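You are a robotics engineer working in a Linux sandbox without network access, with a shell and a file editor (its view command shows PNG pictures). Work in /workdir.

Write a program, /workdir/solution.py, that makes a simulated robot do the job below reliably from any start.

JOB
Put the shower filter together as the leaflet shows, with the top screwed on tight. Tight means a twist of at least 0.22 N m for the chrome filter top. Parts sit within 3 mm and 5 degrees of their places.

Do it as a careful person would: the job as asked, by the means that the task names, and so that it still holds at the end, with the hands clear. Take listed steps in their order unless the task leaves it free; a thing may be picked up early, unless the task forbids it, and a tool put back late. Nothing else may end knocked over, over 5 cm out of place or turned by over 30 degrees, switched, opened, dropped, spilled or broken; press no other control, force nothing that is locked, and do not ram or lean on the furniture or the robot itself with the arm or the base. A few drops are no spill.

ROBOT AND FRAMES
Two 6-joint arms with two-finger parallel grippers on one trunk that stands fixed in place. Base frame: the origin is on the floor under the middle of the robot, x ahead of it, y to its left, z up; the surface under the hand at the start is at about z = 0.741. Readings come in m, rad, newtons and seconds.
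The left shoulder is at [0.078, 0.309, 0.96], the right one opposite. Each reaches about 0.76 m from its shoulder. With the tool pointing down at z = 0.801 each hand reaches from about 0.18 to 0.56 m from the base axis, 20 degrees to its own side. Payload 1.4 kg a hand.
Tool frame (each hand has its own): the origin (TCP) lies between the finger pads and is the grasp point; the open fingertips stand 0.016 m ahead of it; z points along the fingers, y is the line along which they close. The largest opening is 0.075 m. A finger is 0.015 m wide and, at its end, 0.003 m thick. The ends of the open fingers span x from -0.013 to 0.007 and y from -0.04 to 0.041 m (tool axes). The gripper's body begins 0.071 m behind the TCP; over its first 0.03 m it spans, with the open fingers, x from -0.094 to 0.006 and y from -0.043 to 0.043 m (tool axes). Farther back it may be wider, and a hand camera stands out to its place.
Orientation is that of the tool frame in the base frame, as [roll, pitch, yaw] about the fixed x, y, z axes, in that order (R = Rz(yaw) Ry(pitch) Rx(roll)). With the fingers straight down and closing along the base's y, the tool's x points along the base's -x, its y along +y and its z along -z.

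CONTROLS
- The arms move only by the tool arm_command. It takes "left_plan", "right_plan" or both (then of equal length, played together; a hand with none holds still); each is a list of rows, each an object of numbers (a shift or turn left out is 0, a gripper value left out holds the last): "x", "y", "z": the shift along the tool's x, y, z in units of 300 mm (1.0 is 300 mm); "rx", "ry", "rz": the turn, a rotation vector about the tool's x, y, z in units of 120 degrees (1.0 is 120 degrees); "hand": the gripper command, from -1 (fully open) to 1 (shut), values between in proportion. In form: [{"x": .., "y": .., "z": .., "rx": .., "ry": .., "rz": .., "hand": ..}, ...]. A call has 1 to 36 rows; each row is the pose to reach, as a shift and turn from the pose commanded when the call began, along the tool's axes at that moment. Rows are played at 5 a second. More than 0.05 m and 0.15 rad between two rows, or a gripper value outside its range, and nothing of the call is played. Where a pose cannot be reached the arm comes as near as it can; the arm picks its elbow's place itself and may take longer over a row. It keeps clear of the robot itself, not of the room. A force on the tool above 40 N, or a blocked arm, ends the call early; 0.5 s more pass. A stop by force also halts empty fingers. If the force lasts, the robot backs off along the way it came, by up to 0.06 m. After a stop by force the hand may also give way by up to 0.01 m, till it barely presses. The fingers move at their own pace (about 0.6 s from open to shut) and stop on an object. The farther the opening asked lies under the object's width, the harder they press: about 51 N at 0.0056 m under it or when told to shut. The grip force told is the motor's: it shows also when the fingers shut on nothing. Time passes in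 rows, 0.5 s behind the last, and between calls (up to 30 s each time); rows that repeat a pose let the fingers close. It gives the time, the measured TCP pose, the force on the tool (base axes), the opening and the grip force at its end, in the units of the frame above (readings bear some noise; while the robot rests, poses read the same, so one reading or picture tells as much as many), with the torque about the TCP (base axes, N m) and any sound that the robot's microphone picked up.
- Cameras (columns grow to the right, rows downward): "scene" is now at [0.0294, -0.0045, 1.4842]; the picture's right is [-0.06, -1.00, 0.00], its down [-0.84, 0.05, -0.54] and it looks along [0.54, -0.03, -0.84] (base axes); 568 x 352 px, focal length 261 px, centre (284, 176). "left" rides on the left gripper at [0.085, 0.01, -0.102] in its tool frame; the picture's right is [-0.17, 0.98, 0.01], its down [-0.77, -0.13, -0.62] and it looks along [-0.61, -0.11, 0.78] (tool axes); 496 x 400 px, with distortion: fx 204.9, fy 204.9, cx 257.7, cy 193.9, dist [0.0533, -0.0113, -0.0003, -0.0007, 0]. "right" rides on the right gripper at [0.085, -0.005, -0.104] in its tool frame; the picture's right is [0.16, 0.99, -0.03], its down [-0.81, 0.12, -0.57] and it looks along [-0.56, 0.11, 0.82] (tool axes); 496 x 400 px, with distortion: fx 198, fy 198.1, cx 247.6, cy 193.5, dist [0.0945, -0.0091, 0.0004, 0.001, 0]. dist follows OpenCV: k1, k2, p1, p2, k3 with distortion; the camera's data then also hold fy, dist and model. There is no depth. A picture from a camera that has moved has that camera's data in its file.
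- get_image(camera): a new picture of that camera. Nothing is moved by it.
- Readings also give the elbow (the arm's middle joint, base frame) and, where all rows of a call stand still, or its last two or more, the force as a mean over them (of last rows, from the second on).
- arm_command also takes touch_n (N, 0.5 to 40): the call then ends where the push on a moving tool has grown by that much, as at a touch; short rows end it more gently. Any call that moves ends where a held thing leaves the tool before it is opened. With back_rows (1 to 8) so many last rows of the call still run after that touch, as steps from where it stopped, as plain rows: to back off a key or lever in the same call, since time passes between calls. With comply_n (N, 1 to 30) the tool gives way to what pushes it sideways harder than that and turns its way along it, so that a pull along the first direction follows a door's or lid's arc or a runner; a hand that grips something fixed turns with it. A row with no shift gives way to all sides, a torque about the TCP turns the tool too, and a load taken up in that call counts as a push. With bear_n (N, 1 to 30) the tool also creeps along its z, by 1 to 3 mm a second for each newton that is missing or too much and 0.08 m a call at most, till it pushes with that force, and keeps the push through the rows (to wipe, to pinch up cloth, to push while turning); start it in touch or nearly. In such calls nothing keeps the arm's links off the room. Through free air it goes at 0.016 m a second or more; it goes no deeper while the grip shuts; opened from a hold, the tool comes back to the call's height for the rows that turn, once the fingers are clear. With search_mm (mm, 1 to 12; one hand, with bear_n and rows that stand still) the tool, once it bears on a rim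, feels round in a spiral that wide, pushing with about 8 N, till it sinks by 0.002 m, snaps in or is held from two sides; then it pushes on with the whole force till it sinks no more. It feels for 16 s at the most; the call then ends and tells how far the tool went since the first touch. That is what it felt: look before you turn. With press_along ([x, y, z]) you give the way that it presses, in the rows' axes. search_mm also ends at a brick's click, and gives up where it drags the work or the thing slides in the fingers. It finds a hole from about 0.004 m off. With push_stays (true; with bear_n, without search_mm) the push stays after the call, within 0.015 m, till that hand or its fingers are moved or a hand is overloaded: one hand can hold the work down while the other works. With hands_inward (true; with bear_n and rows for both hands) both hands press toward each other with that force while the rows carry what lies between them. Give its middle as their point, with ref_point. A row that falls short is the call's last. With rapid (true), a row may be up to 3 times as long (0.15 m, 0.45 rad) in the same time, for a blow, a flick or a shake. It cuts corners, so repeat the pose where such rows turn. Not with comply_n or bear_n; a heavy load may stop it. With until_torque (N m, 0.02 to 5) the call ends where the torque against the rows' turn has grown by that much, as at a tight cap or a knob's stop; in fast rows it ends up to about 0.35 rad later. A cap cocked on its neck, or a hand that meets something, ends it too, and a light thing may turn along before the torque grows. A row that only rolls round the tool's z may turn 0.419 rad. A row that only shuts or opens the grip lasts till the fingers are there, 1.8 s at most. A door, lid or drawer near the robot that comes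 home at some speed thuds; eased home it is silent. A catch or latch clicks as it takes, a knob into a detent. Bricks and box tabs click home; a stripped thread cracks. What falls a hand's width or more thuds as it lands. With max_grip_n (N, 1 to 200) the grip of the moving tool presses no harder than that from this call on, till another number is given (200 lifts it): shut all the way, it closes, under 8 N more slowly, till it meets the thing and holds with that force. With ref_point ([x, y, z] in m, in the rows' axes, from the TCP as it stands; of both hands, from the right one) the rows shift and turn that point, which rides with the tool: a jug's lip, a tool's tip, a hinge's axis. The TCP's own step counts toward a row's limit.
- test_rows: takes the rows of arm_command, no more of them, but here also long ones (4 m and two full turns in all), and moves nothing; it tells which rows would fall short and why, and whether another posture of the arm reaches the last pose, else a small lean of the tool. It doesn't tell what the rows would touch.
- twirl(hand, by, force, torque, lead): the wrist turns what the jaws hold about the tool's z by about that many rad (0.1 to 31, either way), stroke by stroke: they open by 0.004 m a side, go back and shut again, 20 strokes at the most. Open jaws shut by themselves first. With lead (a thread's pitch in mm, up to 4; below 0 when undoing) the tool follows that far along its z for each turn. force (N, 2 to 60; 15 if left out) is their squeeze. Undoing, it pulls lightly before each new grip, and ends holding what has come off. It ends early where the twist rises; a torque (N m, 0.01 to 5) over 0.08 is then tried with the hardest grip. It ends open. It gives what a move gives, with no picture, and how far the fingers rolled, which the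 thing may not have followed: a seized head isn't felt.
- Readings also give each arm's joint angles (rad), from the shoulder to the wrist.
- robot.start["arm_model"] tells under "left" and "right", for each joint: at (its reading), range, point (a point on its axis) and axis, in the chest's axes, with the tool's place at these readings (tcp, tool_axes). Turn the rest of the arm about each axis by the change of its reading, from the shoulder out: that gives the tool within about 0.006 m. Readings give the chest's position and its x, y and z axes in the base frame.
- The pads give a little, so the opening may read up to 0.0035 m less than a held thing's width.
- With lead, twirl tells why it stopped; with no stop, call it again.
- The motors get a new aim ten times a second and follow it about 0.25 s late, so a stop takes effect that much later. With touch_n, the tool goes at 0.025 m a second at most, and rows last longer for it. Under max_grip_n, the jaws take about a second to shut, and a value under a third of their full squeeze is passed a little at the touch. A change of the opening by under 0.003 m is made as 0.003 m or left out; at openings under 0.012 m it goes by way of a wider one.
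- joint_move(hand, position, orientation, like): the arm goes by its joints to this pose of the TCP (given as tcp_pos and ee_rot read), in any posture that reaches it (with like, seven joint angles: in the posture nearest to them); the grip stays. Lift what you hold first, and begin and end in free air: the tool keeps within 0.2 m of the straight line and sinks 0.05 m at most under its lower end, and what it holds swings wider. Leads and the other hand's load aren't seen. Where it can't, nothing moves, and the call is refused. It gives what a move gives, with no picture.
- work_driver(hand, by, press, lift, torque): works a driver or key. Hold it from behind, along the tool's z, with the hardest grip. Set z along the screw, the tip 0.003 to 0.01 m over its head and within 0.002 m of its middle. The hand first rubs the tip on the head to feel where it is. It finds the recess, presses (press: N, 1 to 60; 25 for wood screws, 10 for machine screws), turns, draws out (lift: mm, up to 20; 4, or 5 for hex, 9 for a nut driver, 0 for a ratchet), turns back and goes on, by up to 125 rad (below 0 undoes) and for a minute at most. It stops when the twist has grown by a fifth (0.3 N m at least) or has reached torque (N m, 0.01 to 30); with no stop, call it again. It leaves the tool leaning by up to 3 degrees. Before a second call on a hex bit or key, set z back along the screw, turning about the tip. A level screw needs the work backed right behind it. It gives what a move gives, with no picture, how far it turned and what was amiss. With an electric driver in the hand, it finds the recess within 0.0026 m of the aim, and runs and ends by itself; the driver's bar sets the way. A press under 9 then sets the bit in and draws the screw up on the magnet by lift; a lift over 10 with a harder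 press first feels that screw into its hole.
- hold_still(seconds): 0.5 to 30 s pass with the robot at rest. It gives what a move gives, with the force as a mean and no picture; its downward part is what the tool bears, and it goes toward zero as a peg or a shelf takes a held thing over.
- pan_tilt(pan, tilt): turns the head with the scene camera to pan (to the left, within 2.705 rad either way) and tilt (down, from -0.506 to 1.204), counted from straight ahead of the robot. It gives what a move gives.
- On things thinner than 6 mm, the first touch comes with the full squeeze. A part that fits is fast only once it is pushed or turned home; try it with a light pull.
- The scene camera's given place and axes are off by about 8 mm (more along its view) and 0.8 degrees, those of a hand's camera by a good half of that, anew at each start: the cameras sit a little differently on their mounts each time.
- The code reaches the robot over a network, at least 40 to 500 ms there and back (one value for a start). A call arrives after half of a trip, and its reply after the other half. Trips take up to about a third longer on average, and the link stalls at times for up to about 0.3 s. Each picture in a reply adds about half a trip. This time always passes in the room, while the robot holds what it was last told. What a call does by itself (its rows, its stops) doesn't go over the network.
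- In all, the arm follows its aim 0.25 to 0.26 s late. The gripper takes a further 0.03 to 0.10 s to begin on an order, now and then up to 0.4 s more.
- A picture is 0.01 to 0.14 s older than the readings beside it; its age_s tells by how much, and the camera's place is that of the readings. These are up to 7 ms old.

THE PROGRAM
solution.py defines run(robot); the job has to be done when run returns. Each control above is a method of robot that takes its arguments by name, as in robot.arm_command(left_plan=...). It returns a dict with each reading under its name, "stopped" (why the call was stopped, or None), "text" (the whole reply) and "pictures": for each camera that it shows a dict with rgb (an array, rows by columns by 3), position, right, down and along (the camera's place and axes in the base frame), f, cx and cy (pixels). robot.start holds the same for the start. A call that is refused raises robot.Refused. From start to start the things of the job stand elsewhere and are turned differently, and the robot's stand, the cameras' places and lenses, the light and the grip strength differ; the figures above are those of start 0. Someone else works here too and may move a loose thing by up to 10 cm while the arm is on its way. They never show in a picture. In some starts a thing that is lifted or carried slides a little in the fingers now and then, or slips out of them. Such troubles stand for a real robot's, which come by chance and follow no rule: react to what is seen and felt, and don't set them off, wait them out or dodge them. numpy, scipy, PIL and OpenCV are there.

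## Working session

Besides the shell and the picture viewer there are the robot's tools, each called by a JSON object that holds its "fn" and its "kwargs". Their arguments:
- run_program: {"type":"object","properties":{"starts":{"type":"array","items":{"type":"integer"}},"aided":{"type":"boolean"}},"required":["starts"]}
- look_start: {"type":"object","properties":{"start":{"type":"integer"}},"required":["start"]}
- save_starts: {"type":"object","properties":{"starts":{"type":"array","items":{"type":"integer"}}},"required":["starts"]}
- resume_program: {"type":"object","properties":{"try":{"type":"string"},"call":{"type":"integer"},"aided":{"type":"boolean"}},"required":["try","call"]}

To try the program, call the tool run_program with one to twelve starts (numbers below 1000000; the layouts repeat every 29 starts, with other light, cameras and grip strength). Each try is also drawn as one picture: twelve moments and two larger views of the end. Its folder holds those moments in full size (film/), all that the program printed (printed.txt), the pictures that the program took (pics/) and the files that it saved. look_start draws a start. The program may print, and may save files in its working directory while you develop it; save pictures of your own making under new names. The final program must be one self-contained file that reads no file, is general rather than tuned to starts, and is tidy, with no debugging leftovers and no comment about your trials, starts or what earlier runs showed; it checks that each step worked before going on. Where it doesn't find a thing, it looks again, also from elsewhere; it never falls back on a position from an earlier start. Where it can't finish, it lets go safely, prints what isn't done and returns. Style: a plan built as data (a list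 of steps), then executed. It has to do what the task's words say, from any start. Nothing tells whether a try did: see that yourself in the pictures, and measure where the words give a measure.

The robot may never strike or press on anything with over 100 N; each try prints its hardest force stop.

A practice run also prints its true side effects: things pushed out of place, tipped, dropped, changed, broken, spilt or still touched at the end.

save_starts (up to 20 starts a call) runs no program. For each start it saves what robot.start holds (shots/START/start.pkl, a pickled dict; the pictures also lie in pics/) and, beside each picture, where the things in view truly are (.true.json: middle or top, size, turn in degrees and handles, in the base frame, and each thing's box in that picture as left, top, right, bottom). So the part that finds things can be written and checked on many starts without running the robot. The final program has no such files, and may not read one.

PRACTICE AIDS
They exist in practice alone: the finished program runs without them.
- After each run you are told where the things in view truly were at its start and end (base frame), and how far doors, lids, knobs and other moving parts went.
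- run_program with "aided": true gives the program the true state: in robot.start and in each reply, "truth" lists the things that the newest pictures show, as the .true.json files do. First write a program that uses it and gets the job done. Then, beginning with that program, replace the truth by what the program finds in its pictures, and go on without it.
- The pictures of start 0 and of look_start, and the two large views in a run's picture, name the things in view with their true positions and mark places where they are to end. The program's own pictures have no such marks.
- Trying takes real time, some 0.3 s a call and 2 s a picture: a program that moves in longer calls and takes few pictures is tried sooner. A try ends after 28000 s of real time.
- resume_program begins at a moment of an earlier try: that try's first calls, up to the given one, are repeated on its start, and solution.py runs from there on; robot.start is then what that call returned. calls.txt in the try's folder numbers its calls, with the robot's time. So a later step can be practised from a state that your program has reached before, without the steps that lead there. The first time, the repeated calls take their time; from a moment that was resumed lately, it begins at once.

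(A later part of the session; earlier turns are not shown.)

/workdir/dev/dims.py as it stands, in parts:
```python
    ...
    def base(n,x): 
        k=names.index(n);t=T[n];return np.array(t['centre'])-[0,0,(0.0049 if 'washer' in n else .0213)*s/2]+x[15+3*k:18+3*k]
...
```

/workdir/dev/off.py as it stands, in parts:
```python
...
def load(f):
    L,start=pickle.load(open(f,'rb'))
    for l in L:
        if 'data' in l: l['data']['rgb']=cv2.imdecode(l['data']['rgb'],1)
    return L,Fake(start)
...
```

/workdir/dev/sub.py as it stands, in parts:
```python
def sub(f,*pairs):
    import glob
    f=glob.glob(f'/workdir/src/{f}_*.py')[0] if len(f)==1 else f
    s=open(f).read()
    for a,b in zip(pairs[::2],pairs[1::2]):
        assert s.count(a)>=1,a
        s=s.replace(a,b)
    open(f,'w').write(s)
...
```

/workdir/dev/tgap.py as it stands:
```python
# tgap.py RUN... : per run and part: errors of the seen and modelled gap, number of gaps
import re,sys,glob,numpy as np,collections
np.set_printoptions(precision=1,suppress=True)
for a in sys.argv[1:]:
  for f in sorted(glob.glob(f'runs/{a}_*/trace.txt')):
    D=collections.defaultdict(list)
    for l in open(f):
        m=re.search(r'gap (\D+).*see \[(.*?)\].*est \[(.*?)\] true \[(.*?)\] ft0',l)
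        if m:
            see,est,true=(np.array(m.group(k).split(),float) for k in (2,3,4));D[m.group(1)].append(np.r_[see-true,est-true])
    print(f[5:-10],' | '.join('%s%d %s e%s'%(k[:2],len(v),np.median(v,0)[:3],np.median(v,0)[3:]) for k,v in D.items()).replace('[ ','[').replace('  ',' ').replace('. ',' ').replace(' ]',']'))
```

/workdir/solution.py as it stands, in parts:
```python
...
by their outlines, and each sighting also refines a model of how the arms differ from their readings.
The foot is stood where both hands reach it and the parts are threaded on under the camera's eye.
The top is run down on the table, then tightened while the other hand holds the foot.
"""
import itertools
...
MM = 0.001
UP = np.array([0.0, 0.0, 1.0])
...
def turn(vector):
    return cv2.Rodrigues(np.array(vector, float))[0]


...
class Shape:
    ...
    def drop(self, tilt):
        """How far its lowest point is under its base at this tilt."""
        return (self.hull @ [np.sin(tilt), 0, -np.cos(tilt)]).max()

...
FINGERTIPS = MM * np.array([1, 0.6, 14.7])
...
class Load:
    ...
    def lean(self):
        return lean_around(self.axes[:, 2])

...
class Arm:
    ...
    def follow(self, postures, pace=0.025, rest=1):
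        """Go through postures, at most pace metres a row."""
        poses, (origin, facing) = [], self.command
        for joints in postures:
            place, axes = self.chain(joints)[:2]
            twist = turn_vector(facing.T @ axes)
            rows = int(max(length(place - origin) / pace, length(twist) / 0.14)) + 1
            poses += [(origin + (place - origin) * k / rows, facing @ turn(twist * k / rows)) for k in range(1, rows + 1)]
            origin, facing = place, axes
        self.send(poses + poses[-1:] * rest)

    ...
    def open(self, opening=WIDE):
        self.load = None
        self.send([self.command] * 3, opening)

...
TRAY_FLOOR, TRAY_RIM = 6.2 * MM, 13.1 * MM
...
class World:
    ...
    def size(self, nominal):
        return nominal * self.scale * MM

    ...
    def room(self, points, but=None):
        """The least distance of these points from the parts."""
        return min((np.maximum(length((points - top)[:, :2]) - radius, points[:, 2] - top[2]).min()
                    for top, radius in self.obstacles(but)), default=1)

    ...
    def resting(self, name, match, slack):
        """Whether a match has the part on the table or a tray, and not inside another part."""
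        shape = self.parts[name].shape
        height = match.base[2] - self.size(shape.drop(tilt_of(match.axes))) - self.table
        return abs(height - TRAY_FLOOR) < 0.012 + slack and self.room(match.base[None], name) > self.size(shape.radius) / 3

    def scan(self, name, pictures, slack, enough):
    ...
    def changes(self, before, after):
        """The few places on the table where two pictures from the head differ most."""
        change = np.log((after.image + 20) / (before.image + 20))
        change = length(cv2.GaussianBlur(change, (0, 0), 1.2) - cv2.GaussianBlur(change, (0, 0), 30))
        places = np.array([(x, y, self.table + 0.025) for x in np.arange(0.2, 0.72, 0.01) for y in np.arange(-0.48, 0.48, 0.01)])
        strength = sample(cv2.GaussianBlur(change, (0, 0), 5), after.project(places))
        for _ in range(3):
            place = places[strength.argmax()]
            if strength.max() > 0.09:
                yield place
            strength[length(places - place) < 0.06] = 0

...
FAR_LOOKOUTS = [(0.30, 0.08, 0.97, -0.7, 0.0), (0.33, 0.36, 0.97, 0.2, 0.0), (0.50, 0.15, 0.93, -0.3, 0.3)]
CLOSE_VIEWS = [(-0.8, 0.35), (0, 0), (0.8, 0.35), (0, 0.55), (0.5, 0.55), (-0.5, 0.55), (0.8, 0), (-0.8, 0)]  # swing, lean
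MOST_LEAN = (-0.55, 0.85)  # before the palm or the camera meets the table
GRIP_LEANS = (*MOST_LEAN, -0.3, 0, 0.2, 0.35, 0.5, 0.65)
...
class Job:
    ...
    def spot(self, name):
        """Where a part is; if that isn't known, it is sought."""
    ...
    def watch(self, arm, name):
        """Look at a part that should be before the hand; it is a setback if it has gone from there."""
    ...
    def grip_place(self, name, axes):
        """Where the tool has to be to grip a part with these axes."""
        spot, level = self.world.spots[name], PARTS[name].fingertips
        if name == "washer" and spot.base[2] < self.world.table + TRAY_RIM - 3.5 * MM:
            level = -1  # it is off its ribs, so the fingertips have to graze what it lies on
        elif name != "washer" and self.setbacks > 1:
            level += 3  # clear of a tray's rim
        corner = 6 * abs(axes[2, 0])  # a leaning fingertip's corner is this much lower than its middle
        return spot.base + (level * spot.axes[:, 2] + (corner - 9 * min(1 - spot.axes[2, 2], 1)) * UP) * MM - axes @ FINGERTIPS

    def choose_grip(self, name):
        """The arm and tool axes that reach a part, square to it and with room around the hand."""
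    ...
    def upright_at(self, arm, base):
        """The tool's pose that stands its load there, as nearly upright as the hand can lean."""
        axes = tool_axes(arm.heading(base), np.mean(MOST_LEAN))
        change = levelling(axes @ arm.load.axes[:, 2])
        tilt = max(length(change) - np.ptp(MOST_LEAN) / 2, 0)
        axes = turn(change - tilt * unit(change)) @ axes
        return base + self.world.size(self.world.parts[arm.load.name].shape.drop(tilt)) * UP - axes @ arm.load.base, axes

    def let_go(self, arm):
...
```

```bash
cd /workdir && sed -n '331,$p' src/g_job.py; cat src/h_run.py
```

```text
        """Hold the load upright over the rod; gives the gap that is left."""
        gap = self.gap(arm, level)
        for attempt in range(8):
            place, axes = self.shifted(arm, gap)
            arm.swoop(place, axes)
            missing = place - arm.pose()[0]
            gap = self.gap(arm, level)
            arm.add_trim(missing - 0.4 * gap.clip(-2.5 * MM, 2.5 * MM))  # small gaps are partly chance
            if length(gap[:2]) < (0.6 + 0.1 * attempt) * MM and abs(gap[2]) < 3.5 * MM:
                break
        return gap

    def thread(self, arm):
        """Start the load onto the rod, or the shell over the cartridges; tells whether it slides freely."""
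        name, other = arm.load.name, self.other(arm)
        mouth = self.seat("cartridge") if name == "shell" else ROD_TIP
        self.travel(arm, *self.upright_at(arm, self.on_rod(ROD_TIP + 20)))
        heading = other.heading(self.on_rod(0))
        self.cross(other, self.on_rod(0) + turn(heading * UP) @ [-0.16, 0, 0.14], tool_axes(heading, 0.35))
        for _ in range(4):
            arm.sink(8 * MM - self.align(arm, mouth + 5)[2] + self.world.size(5), pace=0.004)
            self.world.new_spot("foot", self.on_rod(0))
            gap = self.gap(arm, mouth)
            free = gap[2] > 3.5 * MM
            if length(gap[:2]) < 3.5 * MM and (free or name == "washer"):  # rubber that catches drops when let go
                return free
            arm.rise(0.035)
            self.world.new_spot("foot", self.on_rod(0))
        self.put(arm, SPARE_SPOTS)
        raise Setback(f"the {name} won't go on in this grip")

    def lower(self, arm):
        """Take the load down as far as it slides, the cup lets the fingers and the rod lets the palm."""
        (place, tool), axes = arm.pose(), self.shifted(arm, 0)[1]
        depth = min(arm.load.pose(place, tool)[0][2] - self.on_rod(self.seat(arm.load.name))[2],
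                    (place + finger_outlines(arm.opening)[0] @ tool.T)[:, 2].min() - self.on_rod(CUP_RIM + 6)[2],
                    place[2] + 0.062 - self.on_rod(ROD_TIP)[2])
        for down in np.linspace(0, depth, 2 + int(abs(depth) / 0.012))[1:]:
            if arm.reach(place - down * UP, axes, pace=0.005)[2] < -5 * MM:
                break

    # screwing

    def take_top(self):
        """Grip the top by its rim from straight above, with the wrist wound back."""
        arm = self.right
        axes = tool_axes(arm.heading(self.on_rod(0)), 0, -STROKE / 2)

        def place():
            return self.on_rod(self.levels["top"] + PARTS["top"].fingertips) - axes @ FINGERTIPS

        self.travel(arm, place() + 0.06 * UP, axes)
        self.watch(arm, "foot")
        arm.reach(place() + 0.02 * UP, axes, tries=2)
        self.watch(arm, "foot")
        self.close_in(arm, place(), axes)
        self.grip(arm, PARTS["top"].width, 200)

    def stroke(self):
        """Press on the top and turn it as far as the wrist goes; tells whether it still ran freely."""
        arm, twists, free = self.right, [0], True
        self.take_top()
        place, axes = arm.pose()
        while free and len(twists) <= 8:
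            axes = arm.roll(place, axes, STROKE / 8, PRESS)
            twists.append(arm.twist())
            walked = (arm.pose()[0] - place) * [1, 1, 0]  # as a foot does that turns along
            free = min(twists[-2:]) < SNUG and length(walked) < 12 * MM
        self.let_go(arm)
        self.world.new_spot("foot", self.on_rod(0) + walked)
        self.note_level("top", max(self.levels["top"] - 1, TOP_HOME))
        arm.rise(0.02)
        return free

    def hold_cup(self):
        """With the left hand, grip the cup of the filter that the right hand holds out."""
        arm, axes = self.left, tool_axes(-np.pi / 2, np.pi / 2 - TILT)
        base, stance = self.right.load.pose(*self.right.pose())
        for gap in (0.07, 0.05):
            arm.reach(base + self.world.size(19) * stance[:, 2] - gap * axes[:, 2], axes, 3 * MM, tries=2)
            match = arm.photograph().search(self.world.parts["foot"], self.world.scale, [(base, stance)], 0.015, 0.012)
            if match.merit < 0.45:
                raise Setback("the left hand doesn't see the filter")
            base, stance = match.base, match.axes
        self.close_in(arm, base + self.world.size(19) * stance[:, 2] - 3 * MM * axes[:, 2], axes)
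        self.grip(arm, 60, 200)

    def leave_cup(self):
        self.let_go(self.left)
        place, axes = self.left.pose()
        self.left.move(place - 0.07 * axes[:, 2], axes)

    def wrench(self):
        """Turn the top against the other hand; tells whether it got tight before the hands came near each other."""
        arm, twists = self.right, [0, 0]
        (place, axes), limit = arm.pose(), arm.joints[5] + 1.2
        while min(twists) < TIGHT and arm.joints[5] + arm.lag()[5] < limit:
            axes = arm.roll(place, axes, max(TIGHT + 0.1 - twists[1], 0) / WRISTS_STIFFNESS)
            twists = [twists[1], arm.twist()]
        arm.relax()
        return min(twists) >= TIGHT

    def thread_left(self):
        """How far the top is seen to be over the end of its thread, in mm."""
        self.note_level("top", self.level_seen("top", self.levels["top"]) or TOP_LOOSE)
        return self.levels["top"] - TOP_HOME

    # the steps of the plan

    def prepare(self):
        for arm in self.arms:
            arm.reset()
            arm.open()
            arm.photograph()

    def read_leaflet(self):
        for pan, tilt in ((0, 0.85), (0.3, 0.7), (-0.3, 0.7), (0.1, 0.55), (-0.1, 1.0)):
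            self.robot.pan_tilt(pan=pan, tilt=tilt)
            order = cartridge_order(self.overview())
            if order:
                self.panels.update(zip((3, 4, 5), order))
                return
        raise Setback("the leaflet can't be read")

    def survey(self):
        self.search(PARTS, LOOKOUTS, thorough=True)
        for name in PARTS:
            if self.spot(name).seen < 3:  # from one side, other edges can pass for a faint outline
                self.views_of(self.spot(name).base, [name])

    def place_foot(self):
        self.take_stock()
        self.stand(self.pick("foot"))

    def add(self, panel):
        self.take_stock()
        name = self.panels[panel]
        seat, lost = self.seat(name), not self.holder(name) and name not in self.world.spots
        if not lost or self.level_seen(name, seat) is None:
            arm = self.pick(name)
            if self.thread(arm):
                self.lower(arm)
            self.let_go(arm)
        level = self.level_seen(name, seat)
        if level is None or level > seat + 5:
            raise Setback(f"the {name} isn't in its place")
        self.note_level(name, seat)

    def run_down(self):
        stops = 0
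        for _ in range(11):
            if not self.stroke():
                stops += 1
                if self.thread_left() <= 0.25 + 0.75 * stops:
                    return
        if self.thread_left() > 2.6:
            raise Setback("the top doesn't go down")

    def tighten(self):
        self.take_stock()
        arm = self.right
        if not arm.load:
            self.stand_up_filter()
            self.take_top()
            arm.load = Load("foot", arm.opening, self.world.spots.pop("foot").base, UPRIGHT, *arm.pose())
            arm.rise(0.02)
        cup = np.r_[WORK_SPOTS[0], self.world.table + 0.052]
        axes = tool_axes(np.pi / 2, TILT, -0.7)
        arm.move(cup + self.world.size(19) * axes[:, 2] - axes @ arm.load.base + 0.01 * UP, axes)
        self.world.look(arm)
        beside = tool_axes(-np.pi / 2, np.pi / 2 - TILT)
        self.cross(self.left, cup - 0.1 * beside[:, 2], beside)
        self.hold_cup()
        tight = self.wrench()
        self.leave_cup()
        if not tight:
            with suppress(Setback):
                self.set_down()
            self.run_down()
            raise Setback("the top had farther to go")

    def set_down(self):
        if self.right.load:
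            self.stand(self.right)
        self.stand_up_filter()
        if self.thread_left() > 2.6:
            raise Setback("the top isn't all the way down")

    def withdraw(self):
        for arm in self.arms:
            if arm.load:
                self.put(arm, SPARE_SPOTS)
            self.park(arm)

    def recover(self):
        """After a setback, let go of whatever isn't being carried."""
        if length(self.left.pose()[0] - self.right.pose()[0]) < 0.13:
            self.leave_cup()
        self.busy.relax()
        if not self.busy.load:
            self.busy.open()


# ---------------------------------------------------------------- the plan

PLAN = [
    ("get the arms ready", Job.prepare),
    ("read the leaflet", Job.read_leaflet),
    ("find the parts", Job.survey),
    ("stand the foot where both hands reach it", Job.place_foot),
    ("put in the washer", Job.add, 2),
    ("put on the first cartridge", Job.add, 3),
    ("put on the second cartridge", Job.add, 4),
    ("put on the third cartridge", Job.add, 5),
    ("put on the shell", Job.add, 6),
    ("put on the top", Job.add, 7),
    ("run the top down its thread", Job.run_down),
    ("tighten the top", Job.tighten),
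    ("stand the filter on the table", Job.set_down),
    ("take the hands away", Job.withdraw),
]
TRIES = 8


def carry_out(job, what, action, *details):
    for attempt in range(TRIES):
        job.setbacks = attempt
        try:
            if attempt:
                job.recover()
            action(job, *details)
            return True
        except (Setback, job.robot.Refused) as trouble:
            print(f"{what}: {trouble}")
    return False


def run(robot):
    job = Job(robot)
    for index, step in enumerate(PLAN):
        if not carry_out(job, *step):
            carry_out(job, "let go", Job.recover)
            carry_out(job, *PLAN[-1])
            print("Not done:", "; ".join(what for what, *_ in PLAN[index:]))
            return
    print("The filter is together and its top is tight.")
```

```bash
cd /workdir && awk 'length>120 {print FILENAME": "FNR": "length}' src/*.py; cat dev/build.sh; cat dev/sab2.py; ls dev; cat dev/sub.py; cat dev/rep.sh
```

```text
src/e_arm.py: 228: 122
src/f_world.py: 130: 123
src/f_world.py: 150: 129
src/g_job.py: 7: 123
src/g_job.py: 155: 127
src/g_job.py: 229: 121
cd /workdir; cat src/[a-h]_*.py > dev/core.py; cat dev/core.py dev/dbg.py > solution.py; python3 -m py_compile solution.py


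# development only: let the whole filter slip while it is carried
def slip(arm):
    load=arm.load;arm.send([arm.command]*3,WIDE);tr('SLIPPED')
    p,a=arm.command;arm.load=None;arm.send([(p-k*0.012*a[:,2],a) for k in (1,2,3,4)]);arm.load=load;arm.send([arm.command]*4,0)
_hold=Job.hold_cup;_put=Job.put;_look=World.look
def variant(robot): return int(abs(robot.start['left_tcp_pos'][0])*1e4)%2
def look(w,arm,wanted=()):
    if arm.load and arm.load.name=='foot' and 'top' in S['job'].levels and not S.get('slipped') and variant(arm.robot)==0:
        S['slipped']=1;slip(arm)
    return _look(w,arm,wanted)
def put(j,arm,places):
    if 'top' in j.levels and not S.get('slipped'):
        S['slipped']=1;slip(arm)
    return _put(j,arm,places)
World.look=look;Job.put=put
ba.py
ba2.py
ba3.py
base.py
build.sh
cand.pkl
core.py
dbg.py
dims.py
e1.py
e2.py
e3.py
fing.py
fing2.py
fing3.py
free_006_start1.pkl
free_006_start6.pkl
lay.py
layplot.py
leaf.py
log.py
look.py
model6.py
mont.py
off.py
p1.py
p2.py
p2lib.py
p3.py
p4.py
p5.py
p6.py
p7.py
p8.py
rep.sh
resume.py
rs.sh
rz.py
s1.py
sab.py
sab2.py
show.py
showone.py
sizes.py
sub.py
survey.py
t.py
tchg.py
tcrop.py
tdet.py
tdet2.py
tfall.py
tfp.py
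tfp2.py
tg.py
tgap.py
tid.py
tik.py
tlag.py
tleaf.py
tload.py
tm.py
tmer.py
tp.py
ts1.py
ts2.py
ts3.py
ts4.py
tsh.py
tshell.py
tside.py
tslide.py
tst.py
tsup.py
tt.py
tw.py
vis0.py
def sub(f,*pairs):
    import glob
    f=glob.glob(f'/workdir/src/{f}_*.py')[0] if len(f)==1 else f
    s=open(f).read()
    for a,b in zip(pairs[::2],pairs[1::2]):
        assert s.count(a)>=1,a
        s=s.replace(a,b)
    open(f,'w').write(s)
def setdef(f,name,new):
    import glob,re
    f=glob.glob(f'/workdir/src/{f}_*.py')[0];s=open(f).read()
    m=re.search(r'^    def '+name+r'\(.*?(?=^    def |^    # |^\S|\Z)',s,re.S|re.M);old=m.group(0)
    tail=old[len(old.rstrip('\n')):]
    open(f,'w').write(s[:m.start()]+(new.strip('\n')+tail if new else '')+s[m.end():])
# rep.sh RUN : short report
for d in runs/$1_start*; do echo == $d; grep -E "MOVED|SETB|END|threaded False|  >" $d/trace.txt | sed -E 's/ y-?[0-9.]+//g; s/\. / /g; s/\.\]/]/g' | cut -c1-210 | head -${2:-14}; done
```

```bash
cd /workdir && export OMP_NUM_THREADS=1; timeout 300 python3 dev/tgap.py 044 046 | tail -40; cat dev/dbg.py | head -150
```

```text
044_start18 wa7 [0.8 -0.8 -0.2] e[1.9 -0.6 2] | mi4 [-0.6 0.5 0.2] e[-0.8 0.3 1.7]
044_start19 wa4 [0 -0.2 1.2] e[0.7 0.6 0.1] | mi8 [0 -0.1 0.4] e[-0.3 0.6 2.4] | co6 [0.1 -0  0.2] e[-0.9 1.7 2.5] | ca5 [0  0.4 -0.3] e[-0.8 1.9 2.2] | sh5 [-0.3 0.6 2.3] e[0.5 0.2 0.9] | to7 [0.6 0.9 -0.6] e[0.3 0.2 -0.6]
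044_start20 wa6 [-0.2 -0.1 0.2] e[0.9 -0.9 2] | ca7 [0.1 0.4 0.2] e[0.1 0.2 2.1] | mi3 [-0.2 0.3 0.1] e[-0.6 1.5 2.2] | co4 [-0.6 0.2 -0.4] e[-0.2 1.1 1.5] | sh5 [0.8 0.1 1.4] e[1.2 -0.6 1.2] | to6 [1.1 0.4 -0.9] e[1.2 0.5 -0.8]
044_start21 wa5 [-0.1 0.8 0.7] e[-0.1 -1.3 1.3] | ca6 [-0.3 -0.1 1.6] e[0.9 -0.8 1.5] | mi7 [-0.1 -0.2 1.3] e[0.8 -0.2 1] | co5 [0.4 0.7 0.6] e[0.4 -0.3 1.3] | sh5 [0 -0.2 1.5] e[0.6 -1.2 1.4] | to4 [0 -1.1 0] e[0.5 -1.1 -1.1]
044_start25 wa5 [-0.3 0.3 0.4] e[0.9 -0.4 1.9] | ca4 [0.3 0.4 -0.4] e[0.6 0.1 1.5] | mi7 [0.1 0.2 0] e[0.8 0.9 1.4] | co8 [-0.1 1 -0.4] e[1.3 0.2 0.7] | sh5 [-0.1 -0.1 2.1] e[0.8 -1.1 2.2] | to4 [1 -0.8 -1.4] e[-0.3 -0.7 0.9]
044_start26 wa8 [0.7 0 1.1] e[2.1 -0.2 1.3] | ca9 [0.2 1.3 0.1] e[0.6 0.1 0.6] | mi7 [-0.4 0  0.7] e[0.2 0.9 1] | co8 [-0.9 0.2 0.8] e[0.4 0.4 0.4] | sh20 [1.9 1.8 1.8] e[4.2 3.1 1.9] | to8 [-0.5 -0 -0.5] e[-0.9 -1  0]
044_start27 wa8 [0.6 0 2.1] e[0.9 -1.1 1.6] | co6 [0.7 0.3 -0.8] e[-0.2 0.9 0.7] | ca4 [-0.4 -0  0.1] e[-1.6 1.4 1.5] | mi4 [-0.2 -0.1 -0] e[-2.5 2.4 1.6] | sh4 [-1.1 -0.4 1.9] e[-0.1 -1.1 1.4] | to5 [-0.3 0.3 0.6] e[-0.1 -1.3 0.2]
044_start28 wa9 [2 1.4 2.6] e[1.4 -0.6 0.8] | mi4 [0.4 0.7 0.3] e[0.5 1.5 3.4]
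046_start2 wa4 [0.7 -0  1.9] e[1.2 -0.7 2.2] | ca4 [0.2 -0.6 0.4] e[-0.5 -0.1 1.6] | mi5 [0.4 -0.2 1.1] e[0.9 -0.5 1.7] | co9 [-0.5 0.1 0.6] e[-0.1 0.6 1.6] | sh4 [-0.4 -0.8 6.8] e[-0.2 -2.2 3.3] | to8 [0.7 0.5 -1] e[1.8 0.7 -1.2]
046_start3 wa5 [0.2 0 1.3] e[1 -1.1 1] | ca5 [0 0.4 0.8] e[-0.7 1.1 2.5] | mi5 [-0.2 0.1 0.7] e[-0.3 1.8 2] | co5 [-0.8 0.9 -0.8] e[-0.6 1.9 2.2] | sh6 [0 1 2.4] e[0.2 -0.6 2.1] | to7 [0.8 1.1 0.3] e[0.1 -1.2 0.1]
046_start4 wa7 [0.5 -0.2 1] e[0.7 -0.8 0.9] | mi6 [0.1 0.8 -0.1] e[-1.1 2.2 1.7] | co5 [0.2 0.7 0.2] e[-1.6 3.4 2.3] | ca4 [0.1 1.1 0.6] e[-1.2 3  1.6] | sh8 [-0.4 0.8 1.5] e[0 -0.2 1.4] | to7 [0.8 1.1 0] e[0.9 -0.1 -1.5]
046_start5 wa5 [0.4 -0.3 0.6] e[1 0.2 0.7] | mi7 [-0.2 0.8 0.5] e[0.3 -0.2 1.1] | co9 [-0.5 0.9 0.1] e[0.2 0.3 0.7] | ca10 [-0.2 0.4 0] e[0.1 1.5 0.6] | sh4 [-0.4 -0.7 1.5] e[0.6 -0.9 1.2] | to4 [-0.6 0.7 -0.4] e[-0.8 -0.6 -0.6]
046_start6 wa5 [0.2 -0.1 0.3] e[1.6 -0.4 1.4] | mi4 [0.3 0.2 0.2] e[0.9 0.6 2] | co7 [0  0.2 -0.3] e[0.7 1.2 1.2] | ca7 [-0.9 0.8 -0.2] e[0.9 1.1 -0.1] | sh7 [-0.3 0.8 1.1] e[0.2 -0.2 0.4] | to6 [-0.2 0.6 -0.2] e[-0.6 -0.3 -0.5]
046_start7 wa4 [-0.2 0.5 0.9] e[1.5 -0.2 1.8] | ca5 [1 0.4 0.5] e[-0.2 1.3 2.8] | mi5 [0.4 1 -0.6] e[-0.7 1.9 1.6] | co6 [-0.2 1.5 0] e[0.2 1.4 0.5] | sh4 [0.9 1.3 1.3] e[1.6 -0.9 0.7] | to5 [1.1 0.1 -0.5] e[2.5 0.7 -1.2]
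046_start8 wa5 [-0.5 -0.6 0.4] e[0.9 -1.1 0.7] | ca5 [0.3 0.3 0] e[0.2 0.6 0.9] | mi6 [-0.8 0.3 0.2] e[-0.3 0.6 0.8] | co8 [-0.7 0.2 0] e[-0.5 0.4 0.5] | sh6 [-0.3 0.1 0.6] e[0.4 -0.9 0.4] | to10 [0.4 0.2 -0.2] e[-0.2 -1.1 -0.6]
046_start9 wa4 [-0.4 0.2 1.1] e[1.4 0.7 0.9] | co6 [-0.1 -0.6 -0.1] e[-0.3 0.1 0.9] | ca4 [-0.5 -0.3 -0.4] e[-1.4 0.5 0.5] | mi6 [-0  0.8 -0.1] e[-0.8 0.7 0.8] | sh38 [2 -0.5 0.6] e[4.6 -5.9 -3.4] | to6 [-0.5 -0.2 0.1] e[0.3 -0.8 -0.4]


# ================= development only
import time;T0=time.time();LOG=[];TR=open('trace.txt','w');S={}
np.set_printoptions(precision=1, suppress=True, linewidth=200)
def tr(*a): print(' '.join(' '.join(map(str,(S['spy'].n,)+a)).replace('[ ','[').split()).replace('[ ','[').replace(' ]',']'),file=TR,flush=True)
class Spy:
    def __init__(s,robot): s.r=robot;s.last=robot.start;s.T={};s.fresh=set();s.note(robot.start);s.n=0
    def note(s,r):
        if 'truth' in r: s.fresh=set()
        for t in r.get('truth',[]):
            for k in ('foot','washer','mineral','cotton','carbon','shell','top','leaflet','blue cartridge tray','green filter tray'):
                if k in t['name']:
                    o=s.T.get(k);s.T[k]=t;s.fresh.add(k);j=S.get('job')
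                    if o and j and k in j.world.spots and any(j.world.spots[k] is x.spot for v in j.world.views for x in v[2].values()) and not(k in j.levels) and (length(np.subtract(o['centre'],t['centre']))>0.008 or abs(o['tilt']-t['tilt'])>8): tr('  MOVED',k,o['centre'],t['centre'],'t',t['tilt'])
    def __getattr__(s,n):
        a=getattr(s.r,n)
        if n in('start','Refused'): return a
        def f(**k):
            s.n+=1;r=a(**k)
            if n=='get_image':
                s.note(r);d=dict(r['pictures'][k['camera']]);d['rgb']=cv2.imencode('.png',np.asarray(d['rgb']))[1]
                LOG.append(dict(n=s.n,cam=k['camera'],data=d,T=dict(s.T),seen=set(s.fresh),read={k:v for k,v in s.last.items() if k not in('pictures','text','truth','arm_model')}))
            elif 'clock' in r:
                s.last=r
                for l in r['text'].split('\n'):
                    if not l.startswith(('stops so','left_','right_','clock','chest','head','left joints','right joints')): tr('  >',l[:220])
            return r
        return f
def wrap(cls,name,after=None,before=None):
    old=getattr(cls,name)
    def new(self,*a,**k):
        if before: before(self,*a,**k)
        r=old(self,*a,**k)
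        if after: after(self,r,*a,**k)
        return r
    setattr(cls,name,new)
def pname(part):
    c=[k for k,v in PARTS.items() if v.shape is part.shape]
    return c[0] if c else 'stack'
def on_fit(p,m,part,scale,leads,*a):
    if S.get('off'): return
    LOG[-1].setdefault('fits',[]).append(dict(name=pname(part),px=p.project(part.shape.outline(m.base,m.axes,scale,p.eye)[0]),merit=m.merit,shown=m.shown,base=m.base,axes=m.axes,eye=p.eye,cam=p.axes,scale=scale,white=p.white))
wrap(Picture,'best_fit',on_fit)
def fits(only=None): return ' '.join('%s%d'%(f['name'][:3],f['merit']*100) for f in LOG[-1].get('fits',[]) if not only or f['name'] in only)
def rel(w,arm):
    T=S['spy'].T;o=''
    if arm.load:
        b,ax=arm.load.pose(*arm.pose());n=arm.load.name;o=' L%s op%.1f'%(arm.load.base*1000,arm.opening*1000)+(' q%.3f'%arm.load.squash if n=='washer' else '')+' t%.1f'%np.degrees(length(levelling(ax[:,2])))
        if n in T: o+='/T%s'%T[n]['tilt']
        if 'foot' in w.spots:
            e=b-w.spots['foot'].base
            if length(e[:2])<0.03:
                o+=' est %s'%(e*1000)
                if {n,'foot'}<=S['spy'].fresh: o+=' true %s ft%s'%(np.r_[np.subtract(T[n]['centre'],T['foot']['centre'])[:2],T[n]['centre'][2]-T[n]['size'][2]/2-T['foot']['foot_top_z'][0]]*1000,T['foot']['tilt'])
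    return o
def on_look(w,r,arm,wanted=()): S.get('quiet') or tr('   look',arm.hand[0],fits(list(wanted)+['stack']*('foot' in wanted)+([arm.load.name,'stack'] if arm.load else [])),'s%.3f'%w.scale,rel(w,arm))
wrap(World,'look',on_look)
wrap(Arm,'reach',lambda a,r,*x,**k:tr('   reach',r*1000,a.trim*1000))
wrap(Arm,'shut',lambda a,r,*x:tr('   shut %.1f'%(a.opening*1000),S['spy'].last[a.hand+'_finger_force']))
wrap(Arm,'roll',lambda a,r,*x,**k:tr('   q6 %.2f lag %.0f tq %.2f'%(a.joints[5],a.lag()[5]*1000,a.twist()),(a.pose()[0]-x[0])*1000,S['spy'].last[a.hand+'_wrist_force'],'%.1f'%(a.opening*1000)))
wrap(Arm,'rise',lambda a,r,h:tr('   rise',(a.pose()[0]-S['p0'])*1000),lambda a,h:S.update(p0=a.pose()[0]))
wrap(World,'check_load',before=lambda w,arm,p:LOG[-1].update(load=(arm.load.name,arm.load.base,arm.load.axes)))
for _n in ('lift','put','align','lower','inspect','stroke','hold_cup','wrench','recover'): wrap(Job,_n,before=lambda j,*a,_n=_n:tr(' ',_n,*[x for x in a if isinstance(x,str)]))
def on_id(w,r,name,place,pics):
    T=S['spy'].T.get(name);m=r[1];tr('  ident',name,place[:2]*1000,len(pics),'m%d'%(r[0]*100),*([m.base*1000,'t%d'%np.degrees(tilt_of(m.axes))] if m else []),*(['T',np.array(T['centre'])*1000,'t%d'%T['tilt']] if T else []))
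    S['off']=0;LOG[-1]['ident']=(name,place,[(p.eye,p.axes,p.white,np.packbits(p.clear>0)) for p in pics],w.table,w.scale,{k:(s.base,s.axes) for k,s in w.spots.items()},dict(S['job'].levels))
wrap(World,'identify',on_id,lambda *a:S.update(off=1))
wrap(Job,'thread',lambda j,r,arm:tr('  threaded',r))
wrap(Job,'gap',lambda j,r,arm,level:(S.update(quiet=0),tr('   gap',' '.join('%s%d'%(f['name'][:3],f['merit']*100) for l in LOG[-2:] for f in l.get('fits',[]) if f['name'] in(arm.load.name,'foot','stack')),'see',(j.world.size(level)*UP-r)*1000,rel(j.world,arm))),lambda *a:S.update(quiet=1))
def tsay(*names):
    T=S['spy'].T
    return ' '.join('%s%s t%s y%s'%(n[:3],np.r_[np.subtract(T[n]['centre'],T['foot']['centre'] if n!='foot' else 0)[:2],T[n]['foot_top_z'][0]-(T['foot']['foot_top_z'][0] if n!='foot' else 0)]*1000,T[n]['tilt'],T[n]['yaw']) for n in names if n in T and 'foot' in T)
wrap(Job,'level_seen',lambda j,r,name,e:tr('  level',name,r,'seat',j.seat(name),tsay(name,'foot')))
wrap(Job,'stroke',lambda j,r:tr('  stroked',r,tsay('top','foot')))
LAGS=[]
def on_send(a,r,poses,*x,**k):
    q=a.joints;Q=[]
    for p in poses[::-1]: q=a.solve(*p,q,free=True)[0];Q.append(q)
    LAGS.append((S['spy'].n,a.hand,np.array(Q[::-1]),a.joints,a.levers(a.joints),a.load and a.load.name))
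wrap(Arm,'send',on_send)
_carry=carry_out
def save(job):
    import pickle,copy
    rb=job.robot;bf=job.before;job.before=None;job.robot=job.left.robot=job.right.robot=None
    def plain(o,memo={}):
        if isinstance(o,(Job,Arm,World,Spot,Sighting,Load,Part,Shape)):
            if id(o) not in ids: ids[id(o)]=None;ids[id(o)]=(type(o).__name__,plain(vars(o)))
            return ('@',id(o))
        if isinstance(o,dict): return {k:plain(v) for k,v in o.items()}
        if isinstance(o,(list,tuple)): return type(o)(plain(v) for v in o)
        return o
    ids={};root=plain(job);S.setdefault('states',{})[S['spy'].n]=pickle.dumps((root,ids));job.robot=job.left.robot=job.right.robot=rb;job.before=bf
def carry_out(job,what,*a):
    tr('STEP',what,'clock %.0f'%S['spy'].last['clock'],'real %.0f'%(time.time()-T0));S['job']=job;save(job);return _carry(job,what,*a)
_init=Setback.__init__
Setback.__init__=lambda s,*a:(_init(s,*a),S.update(quiet=0),tr('  SETBACK',*a,tsay(*[n for n in PARTS if n in a[0]])))[0]
_run=run
def resumed(robot):
    import pickle,base64,zlib
    root,ids=pickle.loads(zlib.decompress(base64.b64decode(STATE)));made={}
    def build(o):
        if isinstance(o,tuple) and len(o)==2 and isinstance(o[0],str) and o[0]=='@':
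            if o[1] not in made:
                c,d=ids[o[1]];made[o[1]]=x=object.__new__(globals()[c]);vars(x).update(build(d))
            return made[o[1]]
        if isinstance(o,dict): return {k:build(v) for k,v in o.items()}
        if isinstance(o,(list,tuple)): return type(o)(build(v) for v in o)
        return o
    job=S['job']=build(root);job.robot=job.left.robot=job.right.robot=robot;robot.n=FROM
    for x in made.values():
        if isinstance(x,Spot) and not hasattr(x,'axes'): x.axes=UPRIGHT
    job.world.parts=dict(PARTS);job.setbacks=0;job.before=job.last_touch=None;S['states']={}
    if job.levels: job.note_level('washer',job.levels['washer'])
    exec(PATCH,{**globals(),'job':job})
    for step in PLAN[FIRST:LAST]:
        if not carry_out(job,*step): print('not done');return
def run(robot):
    import pickle,time
    S['spy']=robot=Spy(robot);t=time.time()
    try: (resumed if 'STATE' in globals() else _run)(robot)
    finally:
        tr('END',tsay(*PARTS),'scale %.3f'%S['job'].world.scale,'true %.3f'%(robot.T['foot']['size'][2]/.104) if 'foot' in robot.T else '','real %.0f cpu %.0f'%(time.time()-t,time.process_time()))
        pickle.dump((LOG,{k:v for k,v in robot.start.items() if k!='pictures'}),open('log.pkl','wb'));pickle.dump(S['states'],open('states.pkl','wb'));pickle.dump(LAGS,open('lags.pkl','wb'));TR.close()
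```

```bash
cd /workdir && cat > /tmp/e.py <<'EOF'
exec(open('dev/sub.py').read())
sub('e','''            poses += [(origin + (place - origin) * k / rows, facing @ turn(twist * k / rows)) for k in range(1, rows + 1)]
''','''            poses += [(origin + (place - origin) * share, facing @ turn(twist * share))
                      for share in np.arange(1, rows + 1) / rows]
''')
sub('f','''        return abs(height - TRAY_FLOOR) < 0.012 + slack and self.room(match.base[None], name) > self.size(shape.radius) / 3
''','''        apart = self.room(match.base[None], name) > self.size(shape.radius) / 3
        return apart and abs(height - TRAY_FLOOR) < 0.012 + slack
''','''        places = np.array([(x, y, self.table + 0.025) for x in np.arange(0.2, 0.72, 0.01) for y in np.arange(-0.48, 0.48, 0.01)])
''','''        places = np.array([(x, y, self.table + 0.025)
                           for x in np.arange(0.2, 0.72, 0.01) for y in np.arange(-0.48, 0.48, 0.01)])
''')
sub('g','''CLOSE_VIEWS = [(-0.8, 0.35), (0, 0), (0.8, 0.35), (0, 0.55), (0.5, 0.55), (-0.5, 0.55), (0.8, 0), (-0.8, 0)]  # swing, lean
''','''# How a hand looks at one place: swing from the arm's heading, lean.
CLOSE_VIEWS = [(-0.8, 0.35), (0, 0), (0.8, 0.35), (0, 0.55), (0.5, 0.55), (-0.5, 0.55), (0.8, 0), (-0.8, 0)]
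''','''        corner = 6 * abs(axes[2, 0])  # a leaning fingertip's corner is this much lower than its middle
        return spot.base + (level * spot.axes[:, 2] + (corner - 9 * min(1 - spot.axes[2, 2], 1)) * UP) * MM - axes @ FINGERTIPS
''','''        corner = 6 * abs(axes[2, 0])  # a leaning fingertip's corner is this much lower than its middle
        under = 9 * min(1 - spot.axes[2, 2], 1)  # the axis of a part that lies
        return spot.base + (level * spot.axes[:, 2] + (corner - under) * UP) * MM - axes @ FINGERTIPS
''','''        return base + self.world.size(self.world.parts[arm.load.name].shape.drop(tilt)) * UP - axes @ arm.load.base, axes
''','''        drop = self.world.size(self.world.parts[arm.load.name].shape.drop(tilt))
        return base + drop * UP - axes @ arm.load.base, axes
''')
sub('a','''The foot is stood where both hands reach it and the parts are threaded on under the camera's eye.
The top is run down on the table, then tightened while the other hand holds the foot.
''','''The foot is stood where both hands reach it, and the parts are threaded on while both hands' cameras watch.
The top is run down on the table, then tightened while the other hand holds the foot.
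A part that slips or is moved is sought again, first where the head camera sees a change on the table.
''')
EOF
python3 /tmp/e.py; awk 'length>120 {print FILENAME": "FNR": "length}' src/*.py; sh dev/build.sh; cat dev/sab2.py >> solution.py; python3 -m py_compile solution.py; df -h /workdir | tail -1
```

```text
/dev/vda        252G  6.8G   75G   9% /
```

{"fn": "run_program", "kwargs": {"starts": [10,11,12,13,14,15,16,17], "aided": true}}

```text
start 10: the program ran to its end; ended at 1359 s after 625 calls; force stops 0; side effects: none; picture: runs/047_start10/film.png
truly, at the start (base frame, m): chrome filter foot middle [0.419, -0.071, 0.784], turned 100.0 degrees; blue sealing washer middle [0.464, -0.215, 0.75], turned -117.0 degrees; mineral cartridge middle [0.493, 0.111, 0.75], turned -119.0 degrees; cotton cartridge middle [0.46, 0.163, 0.75], turned 111.0 degrees; carbon cartridge middle [0.558, 0.204, 0.75], turned 104.0 degrees; clear filter shell middle [0.546, -0.258, 0.772], turned 127.0 degrees; chrome filter top middle [0.476, -0.317, 0.758], turned -80.0 degrees; green filter tray middle [0.49, -0.267, 0.741], turned -102.0 degrees
truly, at the end (base frame, m): chrome filter foot middle [0.304, -0.078, 0.762], turned -7.0 degrees; blue sealing washer middle [0.308, -0.05, 0.762], turned 173.0 degrees; mineral cartridge middle [0.306, -0.064, 0.761], turned 173.0 degrees; cotton cartridge middle [0.304, -0.084, 0.761], turned -7.0 degrees; carbon cartridge middle [0.301, -0.104, 0.761], turned -7.0 degrees; clear filter shell middle [0.304, -0.083, 0.762], turned 173.0 degrees; chrome filter top middle [0.298, -0.127, 0.762], turned 173.0 degrees; green filter tray middle [0.49, -0.267, 0.741], turned -102.0 degrees; blue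 cartridge tray middle [0.516, 0.138, 0.741], turned -83.0 degrees
put on the second cartridge: the cotton is no longer where it was
tighten the top: the foot slipped out of the fingers
tighten the top: the foot slipped out of the fingers
tighten the top: the right fingers didn't get the hold they should
tighten the top: the right fingers didn't get the hold they should
tighten the top: the right fingers didn't get the hold they should
tighten the top: the right fingers didn't get the hold they should
tighten the top: the right fingers didn't get the hold they should
tighten the top: the right fingers didn't get the hold they should
Not done: tighten the top; stand the filter on the table; take the hands away

start 11: the program ran to its end; ended at 1344 s after 680 calls; force stops 0; side effects: none; picture: runs/047_start11/film.png
truly, at the start (base frame, m): chrome filter foot middle [0.515, -0.092, 0.798], turned 48.0 degrees; blue sealing washer middle [0.547, -0.25, 0.761], turned -56.0 degrees; mineral cartridge middle [0.564, 0.169, 0.762], turned 81.0 degrees; cotton cartridge middle [0.604, 0.125, 0.762], turned 160.0 degrees; carbon cartridge middle [0.527, 0.078, 0.762], turned 165.0 degrees; clear filter shell middle [0.612, -0.228, 0.785], turned -143.0 degrees; chrome filter top middle [0.565, -0.326, 0.77], turned -142.0 degrees
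truly, at the end (base frame, m): chrome filter foot middle [0.333, -0.004, 0.798], turned -135.0 degrees; mineral cartridge middle [0.332, -0.004, 0.781], turned -165.0 degrees; cotton cartridge middle [0.333, -0.005, 0.803], turned -75.0 degrees; carbon cartridge middle [0.333, -0.004, 0.825], turned -44.0 degrees; clear filter shell middle [0.333, -0.004, 0.804], turned 51.0 degrees; chrome filter top middle [0.333, -0.004, 0.852], turned -114.0 degrees; green filter tray middle [0.601, -0.283, 0.752], turned -76.0 degrees
put on the first cartridge: the mineral slipped out of the fingers
tighten the top: the foot slipped out of the fingers
tighten the top: the foot slipped out of the fingers
tighten the top: the right fingers didn't get the hold they should
tighten the top: the filter had fallen over
The filter is together and its top is tight.

start 12: the program ran to its end; ended at 1339 s after 689 calls; force stops 0; side effects: none; picture: runs/047_start12/film.png
truly, at the start (base frame, m): chrome filter foot middle [0.51, 0.035, 0.786], turned 110.0 degrees; blue sealing washer middle [0.527, -0.143, 0.751], turned -73.0 degrees; cotton cartridge middle [0.513, 0.218, 0.752], turned -150.0 degrees; carbon cartridge middle [0.459, 0.12, 0.752], turned -132.0 degrees; mineral cartridge middle [0.539, 0.146, 0.752], turned -174.0 degrees; clear filter shell middle [0.635, -0.147, 0.774], turned 174.0 degrees; chrome filter top middle [0.62, -0.22, 0.76], turned -2.0 degrees; blue cartridge tray middle [0.485, 0.181, 0.742], turned -75.0 degrees
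truly, at the end (base frame, m): chrome filter foot middle [0.376, -0.18, 0.764], turned 171.0 degrees; blue sealing washer middle [0.381, -0.151, 0.764], turned -9.0 degrees; cotton cartridge middle [0.379, -0.164, 0.764], turned -9.0 degrees; carbon cartridge middle [0.376, -0.184, 0.764], turned -9.0 degrees; mineral cartridge middle [0.373, -0.205, 0.764], turned -9.0 degrees; clear filter shell middle [0.376, -0.185, 0.765], turned 171.0 degrees; chrome filter top middle [0.369, -0.23, 0.764], turned 171.0 degrees; blue cartridge tray middle [0.485, 0.181, 0.742], turned -75.0 degrees; green filter tray middle [0.579, -0.189, 0.742], turned -84.0 degrees
put on the second cartridge: the carbon is no longer where it was
stand the filter on the table: the foot slipped out of the fingers
stand the filter on the table: the foot slipped out of the fingers
stand the filter on the table: the right fingers didn't get the hold they should
stand the filter on the table: the right fingers didn't get the hold they should
stand the filter on the table: the right fingers didn't get the hold they should
stand the filter on the table: the right fingers didn't get the hold they should
stand the filter on the table: the foot slipped out of the fingers
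stand the filter on the table: the right fingers didn't get the hold they should
Not done: stand the filter on the table; take the hands away

start 13: the program ran to its end; ended at 1140 s after 547 calls; force stops 0; side effects: none; picture: runs/047_start13/film.png
truly, at the start (base frame, m): chrome filter foot middle [0.514, -0.082, 0.795], turned -1.0 degrees; blue sealing washer middle [0.481, -0.175, 0.757], turned -103.0 degrees; carbon cartridge middle [0.646, 0.271, 0.758], turned 71.0 degrees; mineral cartridge middle [0.551, 0.263, 0.758], turned 91.0 degrees; cotton cartridge middle [0.545, 0.203, 0.758], turned -111.0 degrees; clear filter shell middle [0.546, -0.194, 0.781], turned -35.0 degrees; chrome filter top middle [0.436, -0.247, 0.766], turned -54.0 degrees; green filter tray middle [0.5, -0.227, 0.747], turned -110.0 degrees
truly, at the end (base frame, m): chrome filter foot middle [0.309, -0.148, 0.795], turned -68.0 degrees; blue sealing washer middle [0.309, -0.147, 0.763], turned -100.0 degrees; carbon cartridge middle [0.309, -0.149, 0.777], turned -99.0 degrees; mineral cartridge middle [0.309, -0.148, 0.799], turned -99.0 degrees; cotton cartridge middle [0.309, -0.148, 0.822], turned 112.0 degrees; clear filter shell middle [0.309, -0.149, 0.8], turned -90.0 degrees; chrome filter top middle [0.309, -0.148, 0.849], turned 25.0 degrees; green filter tray middle [0.5, -0.227, 0.747], turned -110.0 degrees
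put on the first cartridge: the left fingers didn't get the hold they should
stand the filter on the table: the foot slipped out of the fingers
stand the filter on the table: the filter had fallen over
The filter is together and its top is tight.

start 14: the program ran to its end; ended at 1051 s after 537 calls; force stops 0; side effects: none; picture: runs/047_start14/film.png
truly, at the start (base frame, m): chrome filter foot middle [0.468, 0.13, 0.794], turned 70.0 degrees; blue sealing washer middle [0.491, -0.076, 0.757], turned -97.0 degrees; mineral cartridge middle [0.527, 0.288, 0.758], turned -156.0 degrees; cotton cartridge middle [0.604, 0.301, 0.758], turned -62.0 degrees; carbon cartridge middle [0.494, 0.238, 0.758], turned 72.0 degrees; clear filter shell middle [0.578, -0.077, 0.781], turned -161.0 degrees; chrome filter top middle [0.546, -0.166, 0.766], turned 148.0 degrees; green filter tray middle [0.526, -0.127, 0.748], turned -102.0 degrees
truly, at the end (base frame, m): chrome filter foot middle [0.317, -0.14, 0.794], turned 23.0 degrees; blue sealing washer middle [0.316, -0.14, 0.763], turned -97.0 degrees; mineral cartridge middle [0.316, -0.14, 0.777], turned 114.0 degrees; cotton cartridge middle [0.316, -0.14, 0.799], turned -126.0 degrees; carbon cartridge middle [0.316, -0.14, 0.821], turned -6.0 degrees; clear filter shell middle [0.317, -0.14, 0.8], turned -158.0 degrees; chrome filter top middle [0.317, -0.14, 0.847], turned -92.0 degrees; blue cartridge tray middle [0.55, 0.262, 0.748], turned -96.0 degrees; green filter tray middle [0.526, -0.126, 0.748], turned -102.0 degrees
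stand the filter on the table: the foot slipped out of the fingers
stand the filter on the table: the filter had fallen over
The filter is together and its top is tight.

start 15: the program ran to its end; ended at 1034 s after 567 calls; force stops 0; side effects: none; picture: runs/047_start15/film.png
truly, at the start (base frame, m): chrome filter foot middle [0.456, -0.062, 0.79], turned 87.0 degrees; blue sealing washer middle [0.47, -0.205, 0.753], turned -109.0 degrees; cotton cartridge middle [0.534, 0.207, 0.754], turned 121.0 degrees; carbon cartridge middle [0.468, 0.112, 0.754], turned 112.0 degrees; mineral cartridge middle [0.564, 0.125, 0.754], turned 136.0 degrees; clear filter shell middle [0.551, -0.221, 0.777], turned -55.0 degrees; chrome filter top middle [0.504, -0.283, 0.762], turned 77.0 degrees; green filter tray middle [0.517, -0.251, 0.744], turned -89.0 degrees
truly, at the end (base frame, m): chrome filter foot middle [0.309, -0.143, 0.79], turned 22.0 degrees; blue sealing washer middle [0.309, -0.143, 0.76], turned -156.0 degrees; cotton cartridge middle [0.309, -0.144, 0.773], turned -8.0 degrees; carbon cartridge middle [0.309, -0.144, 0.794], turned -8.0 degrees; mineral cartridge middle [0.309, -0.143, 0.816], turned 19.0 degrees; clear filter shell middle [0.309, -0.143, 0.796], turned -110.0 degrees; chrome filter top middle [0.309, -0.143, 0.842], turned 153.0 degrees; green filter tray middle [0.517, -0.251, 0.744], turned -89.0 degrees; blue cartridge tray middle [0.535, 0.154, 0.744], turned -111.0 degrees
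stand the filter on the table: the foot slipped out of the fingers
stand the filter on the table: the filter had fallen over
The filter is together and its top is tight.

start 16: the program ran to its end; ended at 1341 s after 575 calls; force stops 0; side effects: none; picture: runs/047_start16/film.png
truly, at the start (base frame, m): chrome filter foot middle [0.536, 0.006, 0.795], turned 2.0 degrees; blue sealing washer middle [0.504, -0.176, 0.759], turned 111.0 degrees; cotton cartridge middle [0.461, 0.162, 0.76], turned -16.0 degrees; carbon cartridge middle [0.476, 0.247, 0.76], turned -145.0 degrees; mineral cartridge middle [0.564, 0.204, 0.76], turned 97.0 degrees; clear filter shell middle [0.587, -0.164, 0.782], turned -55.0 degrees; chrome filter top middle [0.522, -0.263, 0.768], turned -174.0 degrees; blue cartridge tray middle [0.505, 0.19, 0.749], turned -94.0 degrees; green filter tray middle [0.563, -0.216, 0.749], turned -79.0 degrees
truly, at the end (base frame, m): chrome filter foot middle [0.322, -0.006, 0.795], turned -74.0 degrees; cotton cartridge middle [0.321, -0.006, 0.778], turned -75.0 degrees; carbon cartridge middle [0.322, -0.006, 0.8], turned 118.0 degrees; mineral cartridge middle [0.321, -0.006, 0.821], turned 16.0 degrees; clear filter shell middle [0.321, -0.006, 0.801], turned -80.0 degrees; chrome filter top middle [0.322, -0.006, 0.848], turned 153.0 degrees; blue cartridge tray middle [0.505, 0.19, 0.749], turned -94.0 degrees; green filter tray middle [0.563, -0.216, 0.749], turned -79.0 degrees
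tighten the top: the foot slipped out of the fingers
tighten the top: the filter had fallen over
stand the filter on the table: the foot is no longer where it was
The filter is together and its top is tight.

start 17: the program ran to its end; ended at 1216 s after 568 calls; force stops 1, the hardest at 40 N; side effects: none; picture: runs/047_start17/film.png
truly, at the start (base frame, m): chrome filter foot middle [0.449, -0.021, 0.794], turned -126.0 degrees; blue sealing washer middle [0.423, -0.157, 0.758], turned -113.0 degrees; carbon cartridge middle [0.552, 0.161, 0.759], turned -156.0 degrees; mineral cartridge middle [0.581, 0.21, 0.759], turned 142.0 degrees; cotton cartridge middle [0.523, 0.257, 0.759], turned -62.0 degrees; clear filter shell middle [0.497, -0.164, 0.781], turned -85.0 degrees; chrome filter top middle [0.481, -0.247, 0.766], turned -103.0 degrees; green filter tray middle [0.463, -0.21, 0.749], turned -99.0 degrees
truly, at the end (base frame, m): chrome filter foot middle [0.331, -0.005, 0.794], turned -167.0 degrees; carbon cartridge middle [0.331, -0.005, 0.777], turned 52.0 degrees; mineral cartridge middle [0.33, -0.005, 0.798], turned 40.0 degrees; cotton cartridge middle [0.33, -0.005, 0.819], turned -169.0 degrees; clear filter shell middle [0.331, -0.005, 0.799], turned -106.0 degrees; chrome filter top middle [0.331, -0.005, 0.845], turned 57.0 degrees; green filter tray middle [0.464, -0.211, 0.749], turned -99.0 degrees; blue cartridge tray middle [0.544, 0.184, 0.749], turned -113.0 degrees
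tighten the top: the foot slipped out of the fingers
tighten the top: stopped in row 2 (right hand): the force on the tool passed its limit at 40 N (the readings are from after the stop); the commanded pose is now the measured one
The filter is together and its top is tight.
```

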